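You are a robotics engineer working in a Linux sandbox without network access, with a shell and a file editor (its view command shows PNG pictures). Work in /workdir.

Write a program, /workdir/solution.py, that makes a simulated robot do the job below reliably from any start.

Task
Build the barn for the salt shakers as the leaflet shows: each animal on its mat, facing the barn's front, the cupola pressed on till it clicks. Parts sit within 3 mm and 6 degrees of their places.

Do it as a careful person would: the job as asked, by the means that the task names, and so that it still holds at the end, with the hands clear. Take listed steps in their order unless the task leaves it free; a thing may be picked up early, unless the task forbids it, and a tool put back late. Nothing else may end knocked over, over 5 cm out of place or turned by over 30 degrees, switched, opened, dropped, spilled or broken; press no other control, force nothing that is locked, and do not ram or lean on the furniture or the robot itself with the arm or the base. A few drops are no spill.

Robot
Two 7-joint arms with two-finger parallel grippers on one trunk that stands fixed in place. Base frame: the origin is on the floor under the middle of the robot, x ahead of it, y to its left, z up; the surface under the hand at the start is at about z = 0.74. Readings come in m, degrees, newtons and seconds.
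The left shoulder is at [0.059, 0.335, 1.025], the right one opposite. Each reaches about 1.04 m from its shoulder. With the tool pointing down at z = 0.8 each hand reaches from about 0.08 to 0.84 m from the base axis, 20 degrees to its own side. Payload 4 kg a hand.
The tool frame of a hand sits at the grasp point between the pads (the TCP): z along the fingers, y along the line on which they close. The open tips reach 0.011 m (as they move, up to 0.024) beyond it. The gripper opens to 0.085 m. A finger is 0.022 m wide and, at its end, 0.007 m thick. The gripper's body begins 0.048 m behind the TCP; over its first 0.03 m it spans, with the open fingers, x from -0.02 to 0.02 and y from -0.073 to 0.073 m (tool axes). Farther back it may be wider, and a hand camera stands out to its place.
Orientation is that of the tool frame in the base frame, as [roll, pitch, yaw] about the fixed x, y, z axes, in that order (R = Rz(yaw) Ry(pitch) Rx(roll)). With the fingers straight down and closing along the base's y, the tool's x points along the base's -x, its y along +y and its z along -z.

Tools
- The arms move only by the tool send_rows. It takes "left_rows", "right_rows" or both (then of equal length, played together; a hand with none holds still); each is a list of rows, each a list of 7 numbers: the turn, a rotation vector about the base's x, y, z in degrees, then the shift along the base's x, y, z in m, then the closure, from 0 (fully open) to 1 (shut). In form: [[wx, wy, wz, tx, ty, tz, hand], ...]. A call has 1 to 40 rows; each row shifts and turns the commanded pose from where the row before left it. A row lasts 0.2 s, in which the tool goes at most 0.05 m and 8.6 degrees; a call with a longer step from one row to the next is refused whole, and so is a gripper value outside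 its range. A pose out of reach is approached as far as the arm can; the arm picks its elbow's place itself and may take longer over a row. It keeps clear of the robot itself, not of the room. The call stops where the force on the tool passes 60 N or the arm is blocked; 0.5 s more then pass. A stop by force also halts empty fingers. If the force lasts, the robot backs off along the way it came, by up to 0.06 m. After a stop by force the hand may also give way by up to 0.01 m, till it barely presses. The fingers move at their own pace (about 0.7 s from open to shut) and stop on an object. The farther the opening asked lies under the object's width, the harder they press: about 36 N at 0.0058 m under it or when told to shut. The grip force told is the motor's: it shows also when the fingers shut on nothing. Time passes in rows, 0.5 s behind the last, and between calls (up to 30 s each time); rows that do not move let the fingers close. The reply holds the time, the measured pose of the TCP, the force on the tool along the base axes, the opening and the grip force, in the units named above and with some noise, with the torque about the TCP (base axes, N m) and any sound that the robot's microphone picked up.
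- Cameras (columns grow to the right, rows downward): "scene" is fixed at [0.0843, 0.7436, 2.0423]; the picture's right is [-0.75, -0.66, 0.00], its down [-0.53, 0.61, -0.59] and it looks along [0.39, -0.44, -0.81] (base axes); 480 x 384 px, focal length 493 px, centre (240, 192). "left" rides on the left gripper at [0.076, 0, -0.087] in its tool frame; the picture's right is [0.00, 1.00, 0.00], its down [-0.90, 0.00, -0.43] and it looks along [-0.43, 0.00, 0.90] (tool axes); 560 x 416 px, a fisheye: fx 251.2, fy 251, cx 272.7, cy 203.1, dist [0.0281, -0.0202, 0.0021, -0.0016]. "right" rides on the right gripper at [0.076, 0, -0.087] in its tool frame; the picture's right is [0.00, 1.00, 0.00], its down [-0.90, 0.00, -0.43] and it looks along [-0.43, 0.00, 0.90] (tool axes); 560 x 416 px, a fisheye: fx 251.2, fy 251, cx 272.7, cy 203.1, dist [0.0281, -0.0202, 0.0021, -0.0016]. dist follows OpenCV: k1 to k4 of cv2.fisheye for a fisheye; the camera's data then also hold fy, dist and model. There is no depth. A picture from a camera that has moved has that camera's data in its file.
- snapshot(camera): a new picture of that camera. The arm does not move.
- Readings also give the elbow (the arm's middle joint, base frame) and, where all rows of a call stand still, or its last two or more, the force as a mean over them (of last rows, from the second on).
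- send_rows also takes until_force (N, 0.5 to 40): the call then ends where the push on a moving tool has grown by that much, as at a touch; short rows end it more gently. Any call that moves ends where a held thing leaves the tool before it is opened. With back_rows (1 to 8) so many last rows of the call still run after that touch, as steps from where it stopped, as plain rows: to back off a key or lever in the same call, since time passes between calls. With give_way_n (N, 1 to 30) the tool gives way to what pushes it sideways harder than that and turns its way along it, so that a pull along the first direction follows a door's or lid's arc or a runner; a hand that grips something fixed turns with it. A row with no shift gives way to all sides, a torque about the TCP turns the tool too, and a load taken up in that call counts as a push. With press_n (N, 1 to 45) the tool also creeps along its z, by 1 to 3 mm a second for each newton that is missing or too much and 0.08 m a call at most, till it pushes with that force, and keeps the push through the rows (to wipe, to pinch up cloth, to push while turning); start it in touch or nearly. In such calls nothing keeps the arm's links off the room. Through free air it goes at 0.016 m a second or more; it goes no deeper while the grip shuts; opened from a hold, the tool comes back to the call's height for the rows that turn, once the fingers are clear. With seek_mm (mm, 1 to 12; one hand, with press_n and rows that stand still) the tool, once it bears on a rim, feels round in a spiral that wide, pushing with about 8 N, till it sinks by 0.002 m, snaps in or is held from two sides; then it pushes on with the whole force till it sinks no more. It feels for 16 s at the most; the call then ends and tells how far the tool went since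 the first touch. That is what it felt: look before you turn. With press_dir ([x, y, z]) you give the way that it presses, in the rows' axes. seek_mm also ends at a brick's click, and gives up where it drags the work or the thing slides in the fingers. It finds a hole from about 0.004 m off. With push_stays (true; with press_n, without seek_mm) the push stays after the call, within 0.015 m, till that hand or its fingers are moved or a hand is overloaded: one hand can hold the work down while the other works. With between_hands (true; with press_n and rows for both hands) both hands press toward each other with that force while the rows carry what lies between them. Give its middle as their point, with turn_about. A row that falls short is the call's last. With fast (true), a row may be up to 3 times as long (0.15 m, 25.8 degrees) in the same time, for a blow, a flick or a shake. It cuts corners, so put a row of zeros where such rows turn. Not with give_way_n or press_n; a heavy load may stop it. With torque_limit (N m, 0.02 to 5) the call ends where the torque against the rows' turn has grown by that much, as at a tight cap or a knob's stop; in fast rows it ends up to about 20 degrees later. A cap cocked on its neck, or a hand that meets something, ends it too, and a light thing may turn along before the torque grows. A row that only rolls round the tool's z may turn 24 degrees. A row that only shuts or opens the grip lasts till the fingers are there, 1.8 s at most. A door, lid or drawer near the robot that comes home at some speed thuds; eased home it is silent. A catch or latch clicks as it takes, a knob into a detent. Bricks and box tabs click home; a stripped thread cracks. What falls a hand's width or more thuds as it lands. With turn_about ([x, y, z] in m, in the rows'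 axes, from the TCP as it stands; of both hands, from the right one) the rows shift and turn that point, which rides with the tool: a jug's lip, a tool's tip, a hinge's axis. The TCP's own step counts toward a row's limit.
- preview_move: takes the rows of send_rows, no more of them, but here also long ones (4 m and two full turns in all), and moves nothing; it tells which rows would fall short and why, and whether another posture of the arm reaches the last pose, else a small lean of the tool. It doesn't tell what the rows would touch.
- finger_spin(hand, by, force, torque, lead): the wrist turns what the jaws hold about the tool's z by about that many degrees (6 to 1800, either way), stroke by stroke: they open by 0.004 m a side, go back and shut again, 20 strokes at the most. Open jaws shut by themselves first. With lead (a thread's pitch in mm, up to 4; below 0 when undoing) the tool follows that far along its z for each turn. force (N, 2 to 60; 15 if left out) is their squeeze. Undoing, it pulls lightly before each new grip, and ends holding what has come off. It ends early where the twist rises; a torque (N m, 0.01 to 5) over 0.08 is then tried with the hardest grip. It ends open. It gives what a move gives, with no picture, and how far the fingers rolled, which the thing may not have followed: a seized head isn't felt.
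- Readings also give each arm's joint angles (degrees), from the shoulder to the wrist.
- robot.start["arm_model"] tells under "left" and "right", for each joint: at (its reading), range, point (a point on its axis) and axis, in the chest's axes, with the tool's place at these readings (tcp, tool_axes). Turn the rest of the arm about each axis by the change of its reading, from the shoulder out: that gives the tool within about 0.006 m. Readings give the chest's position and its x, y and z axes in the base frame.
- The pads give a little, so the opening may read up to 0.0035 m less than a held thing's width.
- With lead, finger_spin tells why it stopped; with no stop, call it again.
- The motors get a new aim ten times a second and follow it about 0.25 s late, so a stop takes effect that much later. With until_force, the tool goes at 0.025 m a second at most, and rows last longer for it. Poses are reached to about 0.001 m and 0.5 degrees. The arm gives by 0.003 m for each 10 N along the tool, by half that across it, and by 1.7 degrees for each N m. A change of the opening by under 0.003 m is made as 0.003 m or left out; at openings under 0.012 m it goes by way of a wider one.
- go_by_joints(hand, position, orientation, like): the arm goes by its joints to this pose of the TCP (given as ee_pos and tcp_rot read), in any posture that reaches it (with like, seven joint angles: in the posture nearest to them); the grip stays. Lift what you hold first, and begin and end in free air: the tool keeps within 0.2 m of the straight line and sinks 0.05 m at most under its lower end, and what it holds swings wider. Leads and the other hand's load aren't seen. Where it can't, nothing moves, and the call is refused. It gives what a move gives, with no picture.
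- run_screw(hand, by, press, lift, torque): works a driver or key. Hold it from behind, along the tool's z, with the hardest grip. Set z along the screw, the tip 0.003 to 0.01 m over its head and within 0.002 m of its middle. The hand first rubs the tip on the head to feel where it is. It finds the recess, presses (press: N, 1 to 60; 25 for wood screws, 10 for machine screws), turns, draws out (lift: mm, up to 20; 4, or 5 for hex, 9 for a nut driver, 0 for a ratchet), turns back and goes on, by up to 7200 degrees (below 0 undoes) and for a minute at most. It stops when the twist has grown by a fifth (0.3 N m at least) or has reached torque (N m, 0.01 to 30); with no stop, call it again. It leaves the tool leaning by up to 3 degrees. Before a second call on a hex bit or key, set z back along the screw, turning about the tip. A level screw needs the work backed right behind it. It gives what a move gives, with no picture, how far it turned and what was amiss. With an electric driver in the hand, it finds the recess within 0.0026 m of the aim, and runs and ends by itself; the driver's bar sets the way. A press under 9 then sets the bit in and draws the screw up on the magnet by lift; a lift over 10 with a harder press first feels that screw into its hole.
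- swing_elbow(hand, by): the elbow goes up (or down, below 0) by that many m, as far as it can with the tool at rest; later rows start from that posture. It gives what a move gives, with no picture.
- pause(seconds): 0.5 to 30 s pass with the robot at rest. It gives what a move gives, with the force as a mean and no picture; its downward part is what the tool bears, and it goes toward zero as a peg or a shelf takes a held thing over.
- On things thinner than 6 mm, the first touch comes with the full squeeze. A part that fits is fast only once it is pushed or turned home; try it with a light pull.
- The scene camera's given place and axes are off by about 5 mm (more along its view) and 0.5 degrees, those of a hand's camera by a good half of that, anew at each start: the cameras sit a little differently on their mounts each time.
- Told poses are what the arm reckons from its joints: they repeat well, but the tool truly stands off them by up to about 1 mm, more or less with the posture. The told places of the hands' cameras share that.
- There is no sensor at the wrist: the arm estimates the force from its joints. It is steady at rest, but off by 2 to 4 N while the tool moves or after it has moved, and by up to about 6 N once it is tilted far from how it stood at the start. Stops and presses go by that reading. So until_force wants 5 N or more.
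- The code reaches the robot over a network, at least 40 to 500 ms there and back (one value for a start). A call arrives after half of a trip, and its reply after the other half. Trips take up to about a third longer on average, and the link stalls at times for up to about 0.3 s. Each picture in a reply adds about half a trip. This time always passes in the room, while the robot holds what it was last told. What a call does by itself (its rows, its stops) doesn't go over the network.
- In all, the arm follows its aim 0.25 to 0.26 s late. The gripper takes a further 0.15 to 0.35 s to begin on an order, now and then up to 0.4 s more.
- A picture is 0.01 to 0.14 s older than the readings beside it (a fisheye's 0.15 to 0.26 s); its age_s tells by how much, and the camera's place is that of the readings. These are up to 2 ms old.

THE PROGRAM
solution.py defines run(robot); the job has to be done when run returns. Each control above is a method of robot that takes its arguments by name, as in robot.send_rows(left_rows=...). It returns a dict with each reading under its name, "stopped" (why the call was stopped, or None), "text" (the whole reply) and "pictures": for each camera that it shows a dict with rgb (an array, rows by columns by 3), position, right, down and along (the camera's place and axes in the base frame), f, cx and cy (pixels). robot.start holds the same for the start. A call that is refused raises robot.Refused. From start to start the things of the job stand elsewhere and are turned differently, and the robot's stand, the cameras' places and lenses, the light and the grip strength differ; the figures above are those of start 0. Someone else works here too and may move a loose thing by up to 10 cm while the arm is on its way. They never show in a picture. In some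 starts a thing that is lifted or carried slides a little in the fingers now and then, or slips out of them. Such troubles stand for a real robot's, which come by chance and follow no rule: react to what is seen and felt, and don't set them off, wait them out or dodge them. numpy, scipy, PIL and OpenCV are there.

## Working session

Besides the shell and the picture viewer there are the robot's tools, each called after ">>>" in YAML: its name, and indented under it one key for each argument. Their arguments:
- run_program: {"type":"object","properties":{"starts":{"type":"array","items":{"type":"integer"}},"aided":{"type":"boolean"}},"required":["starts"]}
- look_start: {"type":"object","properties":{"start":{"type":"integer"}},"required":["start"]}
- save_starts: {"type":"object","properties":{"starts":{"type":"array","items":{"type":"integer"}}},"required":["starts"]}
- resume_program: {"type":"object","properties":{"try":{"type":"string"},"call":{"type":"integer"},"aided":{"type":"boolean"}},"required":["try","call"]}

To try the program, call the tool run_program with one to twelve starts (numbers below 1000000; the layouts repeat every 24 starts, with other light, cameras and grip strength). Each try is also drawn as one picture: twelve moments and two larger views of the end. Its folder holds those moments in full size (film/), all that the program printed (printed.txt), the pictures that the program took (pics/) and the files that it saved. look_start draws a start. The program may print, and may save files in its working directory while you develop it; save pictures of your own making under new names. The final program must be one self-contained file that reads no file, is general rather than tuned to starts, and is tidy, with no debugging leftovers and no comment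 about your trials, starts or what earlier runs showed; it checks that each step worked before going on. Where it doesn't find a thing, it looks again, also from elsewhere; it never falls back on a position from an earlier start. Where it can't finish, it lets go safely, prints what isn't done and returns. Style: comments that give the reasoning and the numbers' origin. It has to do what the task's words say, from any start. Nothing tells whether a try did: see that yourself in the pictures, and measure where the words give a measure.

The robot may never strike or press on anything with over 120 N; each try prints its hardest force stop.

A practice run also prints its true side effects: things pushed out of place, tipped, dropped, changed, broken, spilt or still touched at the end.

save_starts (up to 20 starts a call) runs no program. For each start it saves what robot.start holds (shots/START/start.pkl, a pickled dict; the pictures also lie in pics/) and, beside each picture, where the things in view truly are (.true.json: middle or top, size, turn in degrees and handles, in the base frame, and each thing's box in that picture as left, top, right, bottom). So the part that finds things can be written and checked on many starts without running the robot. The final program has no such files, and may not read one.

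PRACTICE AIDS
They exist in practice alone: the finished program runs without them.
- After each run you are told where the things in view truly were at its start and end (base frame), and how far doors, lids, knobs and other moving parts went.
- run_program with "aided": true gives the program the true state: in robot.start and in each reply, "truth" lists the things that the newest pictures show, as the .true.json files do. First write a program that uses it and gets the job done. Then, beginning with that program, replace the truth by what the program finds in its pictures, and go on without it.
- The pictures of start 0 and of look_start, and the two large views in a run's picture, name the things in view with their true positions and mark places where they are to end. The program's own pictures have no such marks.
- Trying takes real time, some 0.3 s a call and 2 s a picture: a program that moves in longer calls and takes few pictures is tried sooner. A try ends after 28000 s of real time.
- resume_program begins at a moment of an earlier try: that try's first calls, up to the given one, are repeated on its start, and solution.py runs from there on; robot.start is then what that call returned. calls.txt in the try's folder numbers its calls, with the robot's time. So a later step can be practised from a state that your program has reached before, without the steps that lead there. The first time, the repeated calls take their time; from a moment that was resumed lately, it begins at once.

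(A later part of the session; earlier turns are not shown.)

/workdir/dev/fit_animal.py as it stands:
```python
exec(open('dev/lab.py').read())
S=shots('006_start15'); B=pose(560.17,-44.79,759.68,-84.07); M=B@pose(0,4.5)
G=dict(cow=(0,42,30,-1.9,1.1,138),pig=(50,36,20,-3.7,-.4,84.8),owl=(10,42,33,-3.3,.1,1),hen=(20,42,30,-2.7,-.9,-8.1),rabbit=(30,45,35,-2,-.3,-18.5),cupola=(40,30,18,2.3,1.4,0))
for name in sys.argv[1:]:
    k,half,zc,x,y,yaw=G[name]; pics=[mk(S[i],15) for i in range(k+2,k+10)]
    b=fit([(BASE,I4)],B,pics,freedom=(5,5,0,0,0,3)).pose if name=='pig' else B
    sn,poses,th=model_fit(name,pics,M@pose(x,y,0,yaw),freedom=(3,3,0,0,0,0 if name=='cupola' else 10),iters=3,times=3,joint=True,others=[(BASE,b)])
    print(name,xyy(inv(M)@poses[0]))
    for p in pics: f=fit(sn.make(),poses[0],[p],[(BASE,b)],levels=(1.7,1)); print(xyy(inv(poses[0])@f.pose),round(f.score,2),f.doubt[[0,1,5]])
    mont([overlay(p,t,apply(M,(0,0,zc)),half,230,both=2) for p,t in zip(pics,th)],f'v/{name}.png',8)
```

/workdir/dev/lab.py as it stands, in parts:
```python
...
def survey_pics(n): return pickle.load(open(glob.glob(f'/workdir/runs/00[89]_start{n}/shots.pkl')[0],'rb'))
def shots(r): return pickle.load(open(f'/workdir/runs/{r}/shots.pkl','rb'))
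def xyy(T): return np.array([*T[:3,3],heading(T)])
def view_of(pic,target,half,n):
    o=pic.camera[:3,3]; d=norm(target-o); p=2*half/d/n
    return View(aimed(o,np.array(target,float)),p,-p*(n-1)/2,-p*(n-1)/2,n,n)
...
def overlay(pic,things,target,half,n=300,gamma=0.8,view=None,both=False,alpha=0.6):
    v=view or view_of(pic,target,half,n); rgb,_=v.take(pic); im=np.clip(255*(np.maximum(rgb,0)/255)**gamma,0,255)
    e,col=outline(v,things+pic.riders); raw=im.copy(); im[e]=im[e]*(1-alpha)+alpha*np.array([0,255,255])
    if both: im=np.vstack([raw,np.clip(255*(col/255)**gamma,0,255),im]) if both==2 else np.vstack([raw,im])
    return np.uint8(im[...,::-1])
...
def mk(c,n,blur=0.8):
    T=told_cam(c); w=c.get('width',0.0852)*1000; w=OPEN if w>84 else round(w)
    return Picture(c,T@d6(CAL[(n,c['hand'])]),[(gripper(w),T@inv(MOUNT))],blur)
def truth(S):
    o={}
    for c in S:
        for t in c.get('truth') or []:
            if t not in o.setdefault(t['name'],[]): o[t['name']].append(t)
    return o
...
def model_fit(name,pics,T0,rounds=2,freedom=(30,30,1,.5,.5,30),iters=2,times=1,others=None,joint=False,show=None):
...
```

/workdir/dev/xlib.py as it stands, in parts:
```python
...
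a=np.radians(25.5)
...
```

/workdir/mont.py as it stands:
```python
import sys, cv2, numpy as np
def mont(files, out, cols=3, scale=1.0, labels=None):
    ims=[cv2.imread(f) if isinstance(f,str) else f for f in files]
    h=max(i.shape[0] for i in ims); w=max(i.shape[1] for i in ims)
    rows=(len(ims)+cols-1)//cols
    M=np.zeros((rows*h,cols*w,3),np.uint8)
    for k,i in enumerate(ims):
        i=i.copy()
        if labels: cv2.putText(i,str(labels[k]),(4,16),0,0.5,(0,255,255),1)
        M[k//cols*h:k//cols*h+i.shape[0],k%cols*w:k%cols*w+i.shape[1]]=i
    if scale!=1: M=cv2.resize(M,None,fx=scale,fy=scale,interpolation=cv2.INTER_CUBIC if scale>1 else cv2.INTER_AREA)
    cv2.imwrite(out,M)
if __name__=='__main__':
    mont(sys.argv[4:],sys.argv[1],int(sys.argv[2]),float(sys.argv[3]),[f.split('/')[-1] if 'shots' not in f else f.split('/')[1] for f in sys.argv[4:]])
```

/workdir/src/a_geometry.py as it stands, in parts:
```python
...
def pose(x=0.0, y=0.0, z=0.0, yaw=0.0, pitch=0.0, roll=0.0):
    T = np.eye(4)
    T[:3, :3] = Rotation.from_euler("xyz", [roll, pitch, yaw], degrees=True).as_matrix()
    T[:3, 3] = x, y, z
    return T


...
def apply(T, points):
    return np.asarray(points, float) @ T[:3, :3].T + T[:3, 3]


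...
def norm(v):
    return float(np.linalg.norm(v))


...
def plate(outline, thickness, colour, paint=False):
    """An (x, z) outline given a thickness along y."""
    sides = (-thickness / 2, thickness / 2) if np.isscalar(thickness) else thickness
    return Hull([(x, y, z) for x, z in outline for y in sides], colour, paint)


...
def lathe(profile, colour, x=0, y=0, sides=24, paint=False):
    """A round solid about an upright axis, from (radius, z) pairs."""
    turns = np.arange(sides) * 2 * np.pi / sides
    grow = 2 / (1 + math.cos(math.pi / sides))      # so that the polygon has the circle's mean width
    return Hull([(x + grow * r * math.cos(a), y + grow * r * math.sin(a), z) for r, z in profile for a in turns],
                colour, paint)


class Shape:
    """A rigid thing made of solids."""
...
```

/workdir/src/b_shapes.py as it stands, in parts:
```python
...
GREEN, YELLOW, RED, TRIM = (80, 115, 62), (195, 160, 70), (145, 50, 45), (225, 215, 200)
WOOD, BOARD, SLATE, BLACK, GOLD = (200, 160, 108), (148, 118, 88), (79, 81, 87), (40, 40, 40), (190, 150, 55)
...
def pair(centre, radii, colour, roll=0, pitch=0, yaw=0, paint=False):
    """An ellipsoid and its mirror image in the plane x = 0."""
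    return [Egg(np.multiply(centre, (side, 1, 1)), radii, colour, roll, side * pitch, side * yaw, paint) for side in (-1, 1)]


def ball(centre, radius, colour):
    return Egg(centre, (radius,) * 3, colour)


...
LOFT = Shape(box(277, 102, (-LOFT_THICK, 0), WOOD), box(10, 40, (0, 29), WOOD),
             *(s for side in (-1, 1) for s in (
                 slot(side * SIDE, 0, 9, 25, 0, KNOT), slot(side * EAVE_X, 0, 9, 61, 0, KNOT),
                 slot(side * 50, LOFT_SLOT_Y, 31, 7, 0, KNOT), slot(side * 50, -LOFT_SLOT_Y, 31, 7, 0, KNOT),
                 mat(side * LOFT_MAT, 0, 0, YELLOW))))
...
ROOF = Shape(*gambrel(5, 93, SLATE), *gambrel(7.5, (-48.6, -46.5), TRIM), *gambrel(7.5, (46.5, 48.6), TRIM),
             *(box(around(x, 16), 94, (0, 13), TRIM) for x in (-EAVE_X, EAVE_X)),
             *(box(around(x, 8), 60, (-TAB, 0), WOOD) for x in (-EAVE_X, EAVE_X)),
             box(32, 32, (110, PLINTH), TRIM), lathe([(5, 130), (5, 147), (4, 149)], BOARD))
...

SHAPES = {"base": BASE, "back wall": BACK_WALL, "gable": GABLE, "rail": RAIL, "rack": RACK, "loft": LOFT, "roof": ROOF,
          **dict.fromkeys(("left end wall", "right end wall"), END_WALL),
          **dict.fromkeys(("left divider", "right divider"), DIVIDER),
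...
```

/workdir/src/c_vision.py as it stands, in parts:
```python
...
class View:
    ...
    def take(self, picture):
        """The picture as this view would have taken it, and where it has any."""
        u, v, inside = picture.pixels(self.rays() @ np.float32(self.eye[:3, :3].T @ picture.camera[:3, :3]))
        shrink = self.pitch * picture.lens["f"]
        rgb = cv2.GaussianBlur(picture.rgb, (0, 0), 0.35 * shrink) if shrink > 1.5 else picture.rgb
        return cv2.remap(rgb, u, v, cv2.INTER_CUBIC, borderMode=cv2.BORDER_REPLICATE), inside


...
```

```bash
cd /workdir && grep -v "^[0-9] score" v/f2.log; python -c "
import cv2,numpy as np
cv2.imwrite('v/a.png',cv2.resize(np.vstack([cv2.imread(f'v/{n}.png')[:460] for n in ('pig','hen','rabbit')]),None,fx=.8,fy=.8,interpolation=cv2.INTER_AREA))"
```

```text
PINK=(205,140,150)
lx,ly,lr=8.2,10.5,3.8
PIG = Shape(Egg((0,0,22.8),(15.2,18.4,13.8),PINK), Egg((0,-16.1,25.8),(10.4,9.3,10.8),PINK),
  *(lathe([(lr,0),(lr,15)],(160,115,110),x,y,sides=8) for x in (-lx,lx) for y in (-ly,ly)),
  *pair((7.5,-15.9,36.4),(3.6,1.9,5.2),PINK,pitch=23,roll=19.6),
  Egg((0,-25,22.8),(6.4,3.4,5),(205,160,160)), *pair((5.2,-23.6,30.5),(1.5,1.5,1.5),BLACK),
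  Egg((0,19.5,28.5),(1.2,3.6,3.9),PINK),
  Egg((0,3.7,36),(4.2,0.8,2),(100,70,80),paint=True))
PARTS=[(PIG,I4)]

[0.49 0.43 0.44 0.33 0.19 0.22 0.45 0.39 0.51 0.32 0.52 0.68 0.29 0.21 0.44 0.28 0.24 0.58 7.11 3.77 0.59 0.49 0.42 0.72 0.68 0.25 0.27 0.34 0.59 0.57 0.64 0.62 0.21 0.5 ]
[564.48 -40.95 759.68   1.02] [0. 0. 0. 0.]
(30, 40, 26) [22. 30. 15.]
(40, 40, 40) [73. 62. 55.]
(80, 115, 62) [79. 96. 62.]
(100, 70, 80) [138. 100. 108.]
(195, 160, 70) [108.  91.  49.]
(205, 140, 150) [191. 129. 134.]
(205, 160, 160) [178. 139. 124.]
(160, 115, 110) [147. 105.  85.]
(170, 170, 170) [169. 166. 157.]
pig [-3.37  0.19  0.   85.09]
[ 0.12  0.15  0.   -0.16] 0.78 [0.18 0.18 0.68]
[-0.06  0.21  0.    0.04] 0.7 [0.27 0.25 0.97]
[ 0.05 -0.17  0.    0.19] 0.74 [0.25 0.2  0.9 ]
[-0.09 -0.11  0.   -0.08] 0.82 [0.22 0.22 0.8 ]
[ 0.43  0.11  0.   -0.39] 0.7 [0.31 0.28 0.89]
[ 0.08 -0.29  0.    0.15] 0.75 [0.23 0.26 0.91]
[-0.2   0.12  0.    0.25] 0.66 [0.36 0.21 1.19]
[-0.18 -0.08  0.   -0.16] 0.73 [0.26 0.17 0.87]
ORANGE=(185,112,58); BROWN=(115,82,65)
HEN = Shape(Egg((0,0,18.8),(16.2,19.7,16.3),ORANGE), lathe([(f:=9.7,0),(f,5)],ORANGE,sides=16),
  Egg((0,-11.4,37.5),(n:=8.3,n,15.7),ORANGE,roll=-6.7), Egg((0,-12.8,54.6),(7.9,8.8,7.8),ORANGE),
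  Egg((0,-23,53.3),(2,4.1,2),YELLOW), *pair((6.5,-17.4,56.2),(1.5,1.5,1.5),BLACK),
  *(Egg((0,y,z),(1.6,3.1,4.4),RED) for y,z in ((-17.4,62.7),(-12.9,63.8),(-8.3,62.8))), Egg((0,-20.5,47),(1.8,2.3,4.2),RED),
  *pair((16.3,2.7,22.1),(3,13.3,8.4),BROWN,roll=1.2),
  Egg((0,16.6,38.3),(2.8,4.5,13),ORANGE,roll=-17.1), *pair((6.4,17.1,34.5),(2.6,4.2,11.3),ORANGE,roll=-16,pitch=12.9),
  Egg((0,3,34.8),(4.3,0.8,2),(80,55,40),paint=True))
PARTS=[(HEN,I4)]

[0.49 0.4  0.38 0.73 1.49 0.33 0.74 0.27 1.23 4.15 0.2  0.3  0.2  0.27 0.44 1.06 0.34 1.15 0.31 0.3  0.34 0.21 0.44 0.53 0.44 0.53 0.62 0.68 0.45 0.55 0.4  0.69 0.16 0.35 0.43 0.24 0.4  0.6  4.38
 0.56 0.98 0.34 0.49 1.04 3.22 0.29 0.35 0.82 0.23 0.32 0.95 3.12 1.87 0.38 0.76]
[563.3  -41.65 759.68 -91.64] [0. 0. 0. 0.]
(30, 40, 26) [19. 26. 12.]
(40, 40, 40) [79. 65. 47.]
(80, 55, 40) [106.  69.  51.]
(80, 115, 62) [ 86. 103.  67.]
(115, 82, 65) [94. 70. 47.]
(145, 50, 45) [141.  64.  51.]
(185, 112, 58) [165.  98.  48.]
(195, 160, 70) [116.  97.  50.]
(170, 170, 170) [164. 160. 150.]
hen [-2.8  -1.06  0.   -7.57]
[-0.1   0.17  0.    0.28] 0.68 [0.2  0.14 0.53]
[ 0.35 -0.15  0.    0.22] 0.6 [0.36 0.22 1.13]
[0.09 0.14 0.   0.06] 0.63 [0.34 0.21 1.05]
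[0.24 0.06 0.   0.28] 0.72 [0.21 0.19 0.69]
[-0.05  0.19  0.   -0.01] 0.68 [0.24 0.3  0.74]
[ 0.27 -0.15  0.    0.15] 0.68 [0.2  0.18 0.52]
[-0.48 -0.26  0.   -0.13] 0.62 [0.46 0.21 0.69]
[-0.1  -0.35  0.    0.28] 0.66 [0.31 0.14 0.49]
GREY=(135,135,140)
RABBIT = Shape(Egg((0,0,17.9),(14.8,17.4,15.7),GREY), lathe([(f:=10.2,0),(f,5)],GREY,sides=16), Egg((0,-14.3,35.6),(10.3,11.6,9.7),GREY),
  *pair((5,-8,57.2),(3.5,2.8,16.5),GREY,roll=-15.1,pitch=7.4), ball((0,-25.8,34.2),1.8,(205,150,155)),
  *pair((7.3,-21.2,38.9),(1.5,1.5,1.5),BLACK), *pair((13.1,3.6,12),(5,10.3,9.1),GREY),
  *pair((7.3,-16.9,4),(4.6,7.5,3.7),GREY), ball((0,16.7,12.2),5.1,(205,205,205)),
  Egg((0,-10.9,26.9),(c:=9.8,c,2),YELLOW,roll=11),
  Egg((0,3.3,33.3),(4.5,0.8,2),(70,70,72),paint=True))
PARTS=[(RABBIT,I4)]

[0.47 0.23 0.25 0.61 1.18 0.2  0.25 0.24 0.25 0.44 0.1  0.17 0.4  0.09 0.2  0.47 0.9  0.55 0.4  0.48 0.3  0.28 0.32 0.46 0.26 0.39 0.54 0.34 0.54 0.27 0.67 0.41 0.33 0.76 0.66 0.73 0.88 0.55 0.81
 0.39 0.35 7.11 0.26 0.67]
[ 564.15  -42.32  759.68 -102.18] [0. 0. 0. 0.]
(30, 40, 26) [21. 29. 15.]
(40, 40, 40) [65. 65. 56.]
(70, 70, 72) [78. 79. 82.]
(80, 115, 62) [ 83. 101.  65.]
(135, 135, 140) [114. 113. 109.]
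(195, 160, 70) [113.  98.  53.]
(205, 150, 155) [187. 158. 128.]
(205, 205, 205) [153. 149. 134.]
(170, 170, 170) [156. 152. 143.]
rabbit [ -2.05  -0.29   0.   -18.11]
[-0.07  0.01  0.    0.03] 0.62 [0.17 0.14 0.89]
[ 0.38 -0.07  0.    0.66] 0.66 [0.25 0.21 1.42]
[-0.08 -0.13  0.    0.18] 0.69 [0.25 0.22 1.37]
[-0.06  0.    0.   -0.04] 0.78 [0.18 0.21 0.97]
[-0.17  0.3   0.    0.21] 0.66 [0.22 0.36 1.31]
[-0.12 -0.13  0.    0.09] 0.7 [0.17 0.24 0.88]
[ 0.05 -0.15  0.    0.07] 0.78 [0.29 0.17 0.79]
[-0.25 -0.15  0.    0.15] 0.72 [0.22 0.21 0.9 ]
```

View /workdir/v/a.png

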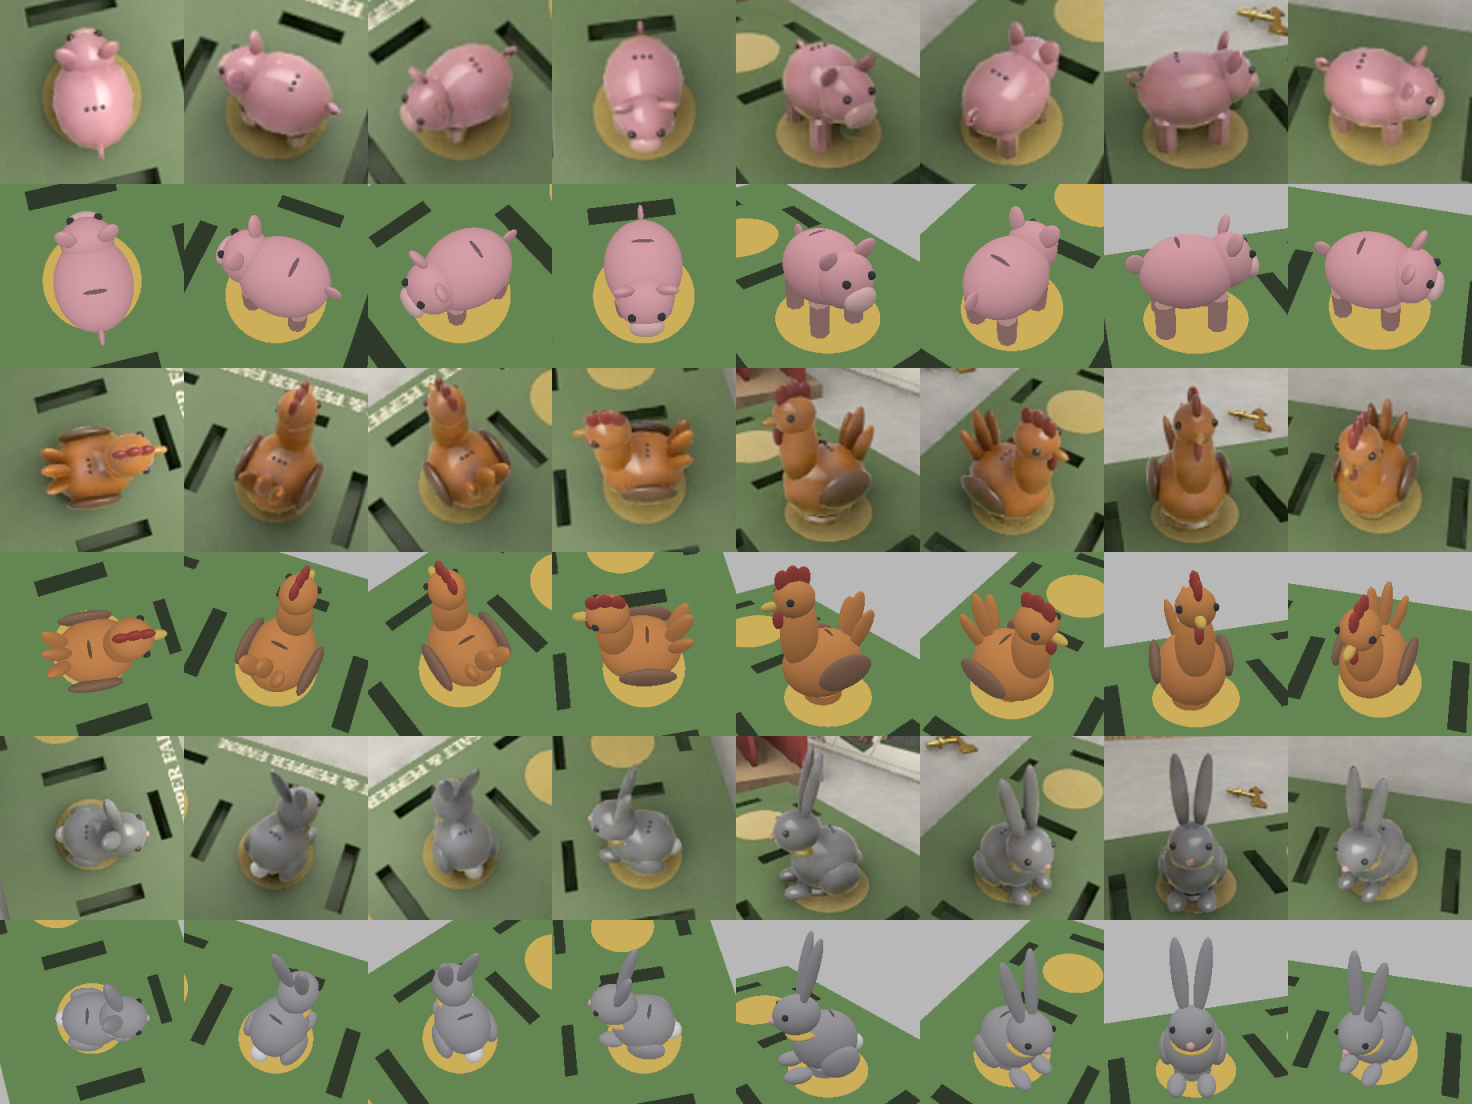

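```bash
cd /workdir && cat > t2.py <<'EOF'
exec(open('dev/lab.py').read())
L=shots('005_start15'); M=pose(712,-127,740,-17)
ims=[];lab=[]
for i in range(54,62):
    p=mk(L[i],15); v=view_of(p,apply(M,(0,0,5)),35,350); rgb,_=v.take(p); ims.append(np.uint8(np.clip(255*(np.maximum(rgb,0)/255)**0.8,0,255))[...,::-1])
    d=apply(inv(M),p.camera[:3,3]); lab.append('%d az%d el%d d%d'%(i,np.degrees(np.arctan2(d[1],d[0])),np.degrees(np.arcsin(d[2]/norm(d))),norm(d)))
mont(ims,'v/a.png',4,1,lab)
for n in range(24):
    T=truth(survey_pics(n)); print(n,[(t['centre'],t['size'],t['yaw'],t['tilt'],t['foot_top_z']) for t in T.get('weather vane',[])])
print(set(str(t['size']) for n in range(24) for k,v in truth(survey_pics(n)).items() if 'shaker' in k or 'cupola' in k for t in v))
print(set((k,str(t['size'])) for n in range(24) for k,v in truth(survey_pics(n)).items() if 'shaker' in k or 'cupola' in k for t in v))
EOF
python t2.py
```

```text
0 [([0.679, 0.168, 0.745], [0.052, 0.012, 0.041], -178.0, 100, [0.735, 0.755])]
1 [([0.441, 0.187, 0.745], [0.052, 0.012, 0.041], 92.0, 100, [0.735, 0.755])]
2 [([0.721, 0.29, 0.745], [0.052, 0.012, 0.041], -114.0, 100, [0.735, 0.755])]
3 [([0.542, 0.218, 0.745], [0.052, 0.012, 0.041], 91.0, 100, [0.735, 0.755])]
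4 [([0.616, -0.151, 0.745], [0.052, 0.012, 0.041], -103.0, 100, [0.735, 0.755])]
5 [([0.569, 0.525, 0.745], [0.052, 0.012, 0.041], -28.0, 100, [0.735, 0.755])]
6 [([0.531, -0.185, 0.745], [0.052, 0.012, 0.041], 161.0, 100, [0.735, 0.755])]
7 [([0.418, 0.165, 0.745], [0.052, 0.012, 0.041], -170.0, 100, [0.735, 0.755])]
8 [([0.703, 0.065, 0.745], [0.052, 0.012, 0.041], 47.0, 100, [0.735, 0.755])]
9 [([0.72, 0.121, 0.745], [0.052, 0.012, 0.041], -104.0, 100, [0.735, 0.755])]
10 [([0.477, 0.17, 0.745], [0.052, 0.012, 0.041], -80.0, 100, [0.735, 0.755])]
11 [([0.339, 0.371, 0.745], [0.052, 0.012, 0.041], 24.0, 100, [0.735, 0.755])]
12 [([0.409, 0.298, 0.745], [0.052, 0.012, 0.041], -151.0, 100, [0.735, 0.755])]
13 [([0.469, 0.113, 0.745], [0.052, 0.012, 0.041], 26.0, 100, [0.735, 0.755])]
14 [([0.51, 0.061, 0.745], [0.052, 0.012, 0.041], 174.0, 100, [0.735, 0.755])]
15 [([0.712, -0.127, 0.745], [0.052, 0.012, 0.041], -17.0, 100, [0.735, 0.755])]
16 [([0.622, 0.026, 0.745], [0.052, 0.012, 0.041], 53.0, 100, [0.735, 0.755])]
17 [([0.409, -0.149, 0.745], [0.052, 0.012, 0.041], 94.0, 100, [0.735, 0.755])]
18 [([0.353, 0.219, 0.745], [0.052, 0.012, 0.041], 2.0, 100, [0.735, 0.755])]
19 [([0.636, 0.069, 0.745], [0.052, 0.012, 0.041], 95.0, 100, [0.735, 0.755])]
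20 [([0.734, 0.085, 0.745], [0.052, 0.012, 0.041], -42.0, 100, [0.735, 0.755])]
21 [([0.321, 0.028, 0.745], [0.052, 0.012, 0.041], 72.0, 100, [0.735, 0.755])]
22 [([0.485, 0.454, 0.745], [0.052, 0.012, 0.041], 81.0, 100, [0.735, 0.755])]
23 [([0.61, -0.109, 0.745], [0.052, 0.012, 0.041], 99.0, 100, [0.735, 0.755])]
{'[0.029, 0.047, 0.06]', '[0.029, 0.047, 0.039]', '[0.035, 0.045, 0.073]'}
{('farm cow shaker', '[0.029, 0.047, 0.06]'), ('farm rabbit shaker', '[0.035, 0.045, 0.073]'), ('farm pig shaker', '[0.029, 0.047, 0.039]')}
```

View /workdir/v/a.png

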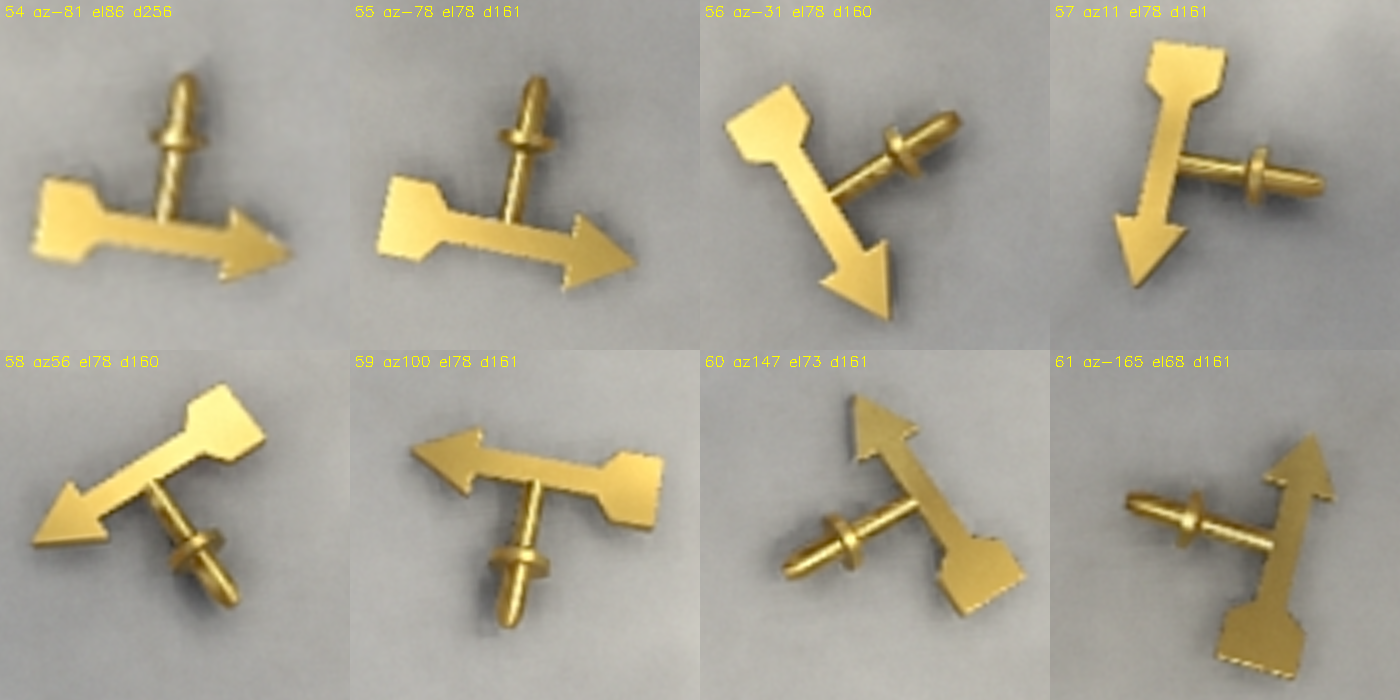

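```bash
cd /workdir && cat > dev/s_vane.txt <<'EOF'
BRASS=(150,120,55)
c=«20.5|1»
def arrow(o): return plate([(x,c+s*z) for x,z in o for s in (-1,1)],3,GOLD)
VANE = Shape(lathe([(«1.2|1»,«-12.5|1»),(r:=«2.6|1»,«-9|1»),(r,0)],BRASS,sides=12), lathe([(R:=«5.8|1»,0),(R,«3|1»)],BRASS,sides=16), lathe([(s:=«2.2|1»,0),(s,c-3)],BRASS,sides=12),
   arrow([(«-26|1»,t:=«8|1»),(«-17.5|1»,t),(«-13.5|1»,h:=«3|1»)]), arrow([(-15,h),(15,h)]), arrow([(«12.5|1»,«7.7|1»),(«26|1»,0)]))
PARTS=[(VANE,pose(roll=100))]
EOF
cat > t2.py <<'EOF'
exec(open('dev/lab.py').read())
L=shots('005_start15'); M=pose(712,-127,746.2,-17)@pose(0,8)
pics=[mk(L[i],15) for i in range(55,62)]
sn,poses,th=model_fit('vane',pics,M,freedom=(10,10,0,0,0,10),iters=3,times=3)
print([xyy(inv(M)@T) for T in poses])
mont([overlay(p,t,np.array([712,-127,745.]),35,250,both=2) for p,t in zip(pics,th)][:6],'v/a.png',6)
EOF
time python t2.py
```

```text
0 score 0.623 max step 1.57
1 score 0.654 max step 0.97
2 score 0.663 max step 0.60
0 score 0.677 max step 1.07
1 score 0.682 max step 0.15
2 score 0.682 max step 0.10
BRASS=(150,120,55)
c=20.6
def arrow(o): return plate([(x,c+s*z) for x,z in o for s in (-1,1)],3,GOLD)
VANE = Shape(lathe([(1.6,-12.4),(r:=3.3,-8.9),(r,0)],BRASS,sides=12), lathe([(R:=6.1,0),(R,2.4)],BRASS,sides=16), lathe([(s:=3.3,0),(s,c-3)],BRASS,sides=12),
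   arrow([(-25.6,t:=8.1),(-16.6,t),(-12.7,h:=3.1)]), arrow([(-15,h),(15,h)]), arrow([(12.3,8.2),(26.6,0)]))
PARTS=[(VANE,pose(roll=100))]

[0.1  0.51 0.38 0.27 0.79 0.32 0.44 0.27 0.23 0.2  0.53 0.58 0.15 0.29 0.33 0.43]
[ 714.02 -119.21  746.2   -16.63] [0.53 0.32 0.   0.22]
(150, 120, 55) [124. 100.  53.]
(170, 170, 170) [148. 145. 139.]
(190, 150, 55) [206. 169.  78.]
[array([-0.82, -0.53,  0.  ,  0.22]), array([-0.62, -0.14,  0.  ,  0.78]), array([-0.49, -0.21,  0.  ,  0.13]), array([-0.38,  0.16,  0.  ,  0.23]), array([-0.11,  0.83,  0.  ,  0.58]), array([0.65, 0.32, 0.  , 0.42]), array([-0.66, -0.19,  0.  ,  0.24])]
real	0m5.755s
user	0m5.666s
sys	0m0.068s
```

View /workdir/v/a.png

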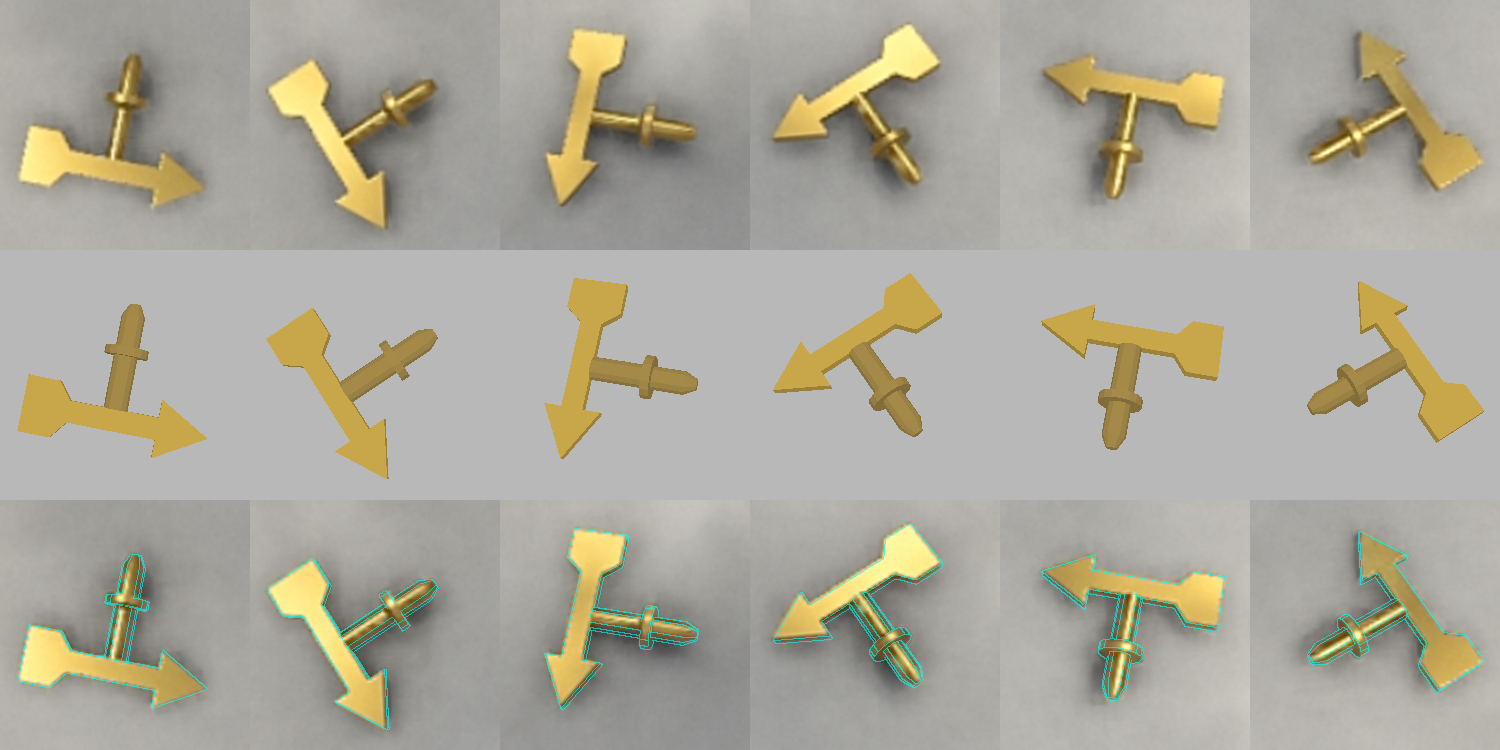

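```bash
cd /workdir && python - <<'EOF'
s=open('src/b_shapes.py').read()
a=s.index('SHAPES = {')
new='''
def legs(x, y, radius, high, colour):
    return [lathe([(radius, 0), (radius, high)], colour, i * x, j * y, sides=8) for i in (-1, 1) for j in (-1, 1)]


def eyes(x, y, z):
    return pair((x, y, z), (1.5, 1.5, 1.5), BLACK)


def holes(y, z, colour):
    return Egg((0, y, z), (4.2, 0.8, 2), np.multiply(colour, 0.55), paint=True)


# An animal's origin lies under the middle of its body, and it faces its own -y, as the barn does.
HIDE, SPOT, PINK, BROWN, DARK_BROWN = (215, 212, 205), (70, 68, 68), (196, 135, 142), (112, 84, 64), (85, 66, 52)
ORANGE, FUR = (172, 105, 55), (122, 122, 125)
COW = Shape(Egg((0, 0, 30.2), (12.9, 18, 13), HIDE), ball((0, -16.5, 46.9), 10.4, HIDE), *legs(8.6, 9.6, 3.8, 22, (140, 135, 120)),
            *pair((13.4, -14.7, 50.8), (4.9, 1.8, 2.7), HIDE), *pair((5.5, -15.7, 58.8), (1.4, 1.4, 5.4), (205, 192, 162), pitch=27),
            Egg((0, -25.7, 44.3), (6.5, 3.7, 4.6), PINK), *eyes(5.1, -24.6, 51.6), ball((0, -20.6, 34.3), 3.1, RED),
            Egg((0, 18.8, 25.7), (1.3, 1.3, 8.7), (140, 135, 120)), holes(2.7, 42.5, HIDE),
            *(Egg(at, radii, SPOT, paint=True) for at, radii in (((2.2, 13.5, 36.9), (6.3, 3.5, 7)), ((-9.6, 8.1, 25.4), (3.5,) * 3),
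                                                                 ((-7.9, -12.4, 24.4), (6,) * 3), ((9.1, -11.1, 35.3), (6,) * 3))))
PIG = Shape(Egg((0, 0, 22.8), (15, 18.4, 13.8), PINK), Egg((0, -16.1, 25.8), (10.4, 9.3, 10.8), PINK),
            *legs(8.2, 10.5, 3.8, 15, (155, 110, 105)), *pair((7.5, -15.9, 36.4), (3.6, 1.9, 5.2), PINK, roll=20, pitch=23),
            Egg((0, -25, 22.8), (6.4, 3.4, 5), (195, 150, 145)), *eyes(5.2, -23.6, 30.5),
            Egg((0, 19.5, 28.5), (1.2, 3.6, 3.9), PINK), holes(3.7, 36, PINK))
RABBIT = Shape(Egg((0, 0, 17.9), (14.8, 17.4, 15.7), FUR), lathe([(10.2, 0), (10.2, 5)], FUR, sides=16),
               Egg((0, -14.3, 35.6), (10.3, 11.6, 9.7), FUR), *pair((5, -8, 57.2), (3.5, 2.8, 16.5), FUR, roll=-15, pitch=7.4),
               *pair((13, 3.6, 12), (4.8, 10.3, 9.1), FUR), *pair((7.3, -16.9, 4), (4.6, 7.5, 3.7), FUR),
               ball((0, -25.8, 34.2), 1.8, PINK), *eyes(7.3, -21.2, 38.9), ball((0, 16.7, 12.2), 5.1, (180, 178, 170)),
               Egg((0, -10.9, 26.9), (9.8, 9.8, 2), YELLOW, roll=11), holes(3.3, 33.3, FUR))
HEN = Shape(Egg((0, 0, 18.8), (16.2, 19.7, 16.3), ORANGE), lathe([(10, 0), (10, 5)], ORANGE, sides=16),
            Egg((0, -11.4, 37.5), (8.3, 8.3, 15.7), ORANGE, roll=-6.7), Egg((0, -12.8, 54.6), (7.9, 8.8, 7.8), ORANGE),
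            Egg((0, -23, 53.3), (2, 4.1, 2), YELLOW), *eyes(6.5, -17.4, 56.2), Egg((0, -20.5, 47), (1.8, 2.3, 4.2), RED),
            *(Egg((0, y, z), (1.6, 3.1, 4.4), RED) for y, z in ((-17.4, 62.7), (-12.9, 63.8), (-8.3, 62.8))),
            *pair((16.3, 2.7, 22.1), (3, 13.3, 8.4), (100, 74, 55)), Egg((0, 16.6, 38.3), (2.8, 4.5, 13), ORANGE, roll=-17),
            *pair((6.4, 17.1, 34.5), (2.6, 4.2, 11.3), ORANGE, roll=-16, pitch=13), holes(3, 34.8, ORANGE))
OWL = Shape(lathe([(10, 0), (16.5, 9.5), (18.8, 20.3), (17.8, 34.7), (17.1, 51.8), (14.2, 58.4), (6.6, 64), (0, 64.6)], BROWN, sides=20),
            *pair((7.7, -15.6, 50), (7.6, 2.3, 7.6), TRIM), *pair((8, -17.2, 50), (4.3, 1.5, 4.3), ORANGE),
            *pair((7.6, -18.4, 49.8), (2.3, 1, 2.3), BLACK), Egg((0, -18.5, 42.8), (2, 2, 4.7), BLACK),
            *pair((11.5, -2.7, 65.1), (2.5, 2.4, 6.5), BROWN, pitch=23.4), *pair((17.7, 2.5, 27.4), (2.5, 10.8, 16.6), DARK_BROWN),
            *pair((5.3, -14.8, 2.1), (4.1, 5.2, 2.1), ORANGE), Egg((0, -14.3, 20.5), (12, 8, 12.5), TRIM, paint=True),
            holes(0, 64.6, BROWN))
CUPOLA_HIGH = 33
CUPOLA = Shape(lathe([(12.8, 0), (12.8, 22)], (125, 45, 40)), lathe([(16, 22), (16, 24.2), (6.3, CUPOLA_HIGH)], SLATE),
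               Egg((0, 0, CUPOLA_HIGH), (4.8, 4.8, 0.5), (30, 30, 30), paint=True))
# The vane's origin is under its collar; its arrow points along its own x.
ARROW_Z, BRASS = 20.6, (145, 115, 58)
VANE = Shape(lathe([(1.4, -12.4), (2.7, -9), (2.7, ARROW_Z - 3)], BRASS, sides=12), lathe([(6, 0), (6, 2.5)], BRASS, sides=16),
             *(plate([(x, ARROW_Z + side * z) for x, z in outline for side in (-1, 1)], 3, GOLD) for outline in
               ([(-26, 8), (-17, 8), (-13, 3)], [(-15, 3), (15, 3)], [(12, 8), (26.2, 0)])))

ANIMALS = {"cow": COW, "pig": PIG, "rabbit": RABBIT, "hen": HEN, "owl": OWL}
'''
s=s[:a].rstrip()+'\n\n'+new+s[a:]
s=s.replace('"loft": LOFT, "roof": ROOF,','"loft": LOFT, "roof": ROOF,\n          "cupola": CUPOLA, "vane": VANE, **ANIMALS,').replace('(190, 150, 55)','(210, 172, 80)')
open('src/b_shapes.py','w').write(s)
EOF
cat > t2.py <<'EOF'
exec(open('dev/lab.py').read())
ims=[]
for n in (0,5,9,14):
    S=survey_pics(n)
    for c in S[:7]:
        if c['tag'] in ('L0','R0','R3'): ims.append(c['rgb'][...,::-1].copy())
mont(ims,'v/a.png',3,0.85)
EOF
python t2.py
```

```text
(no output)
```

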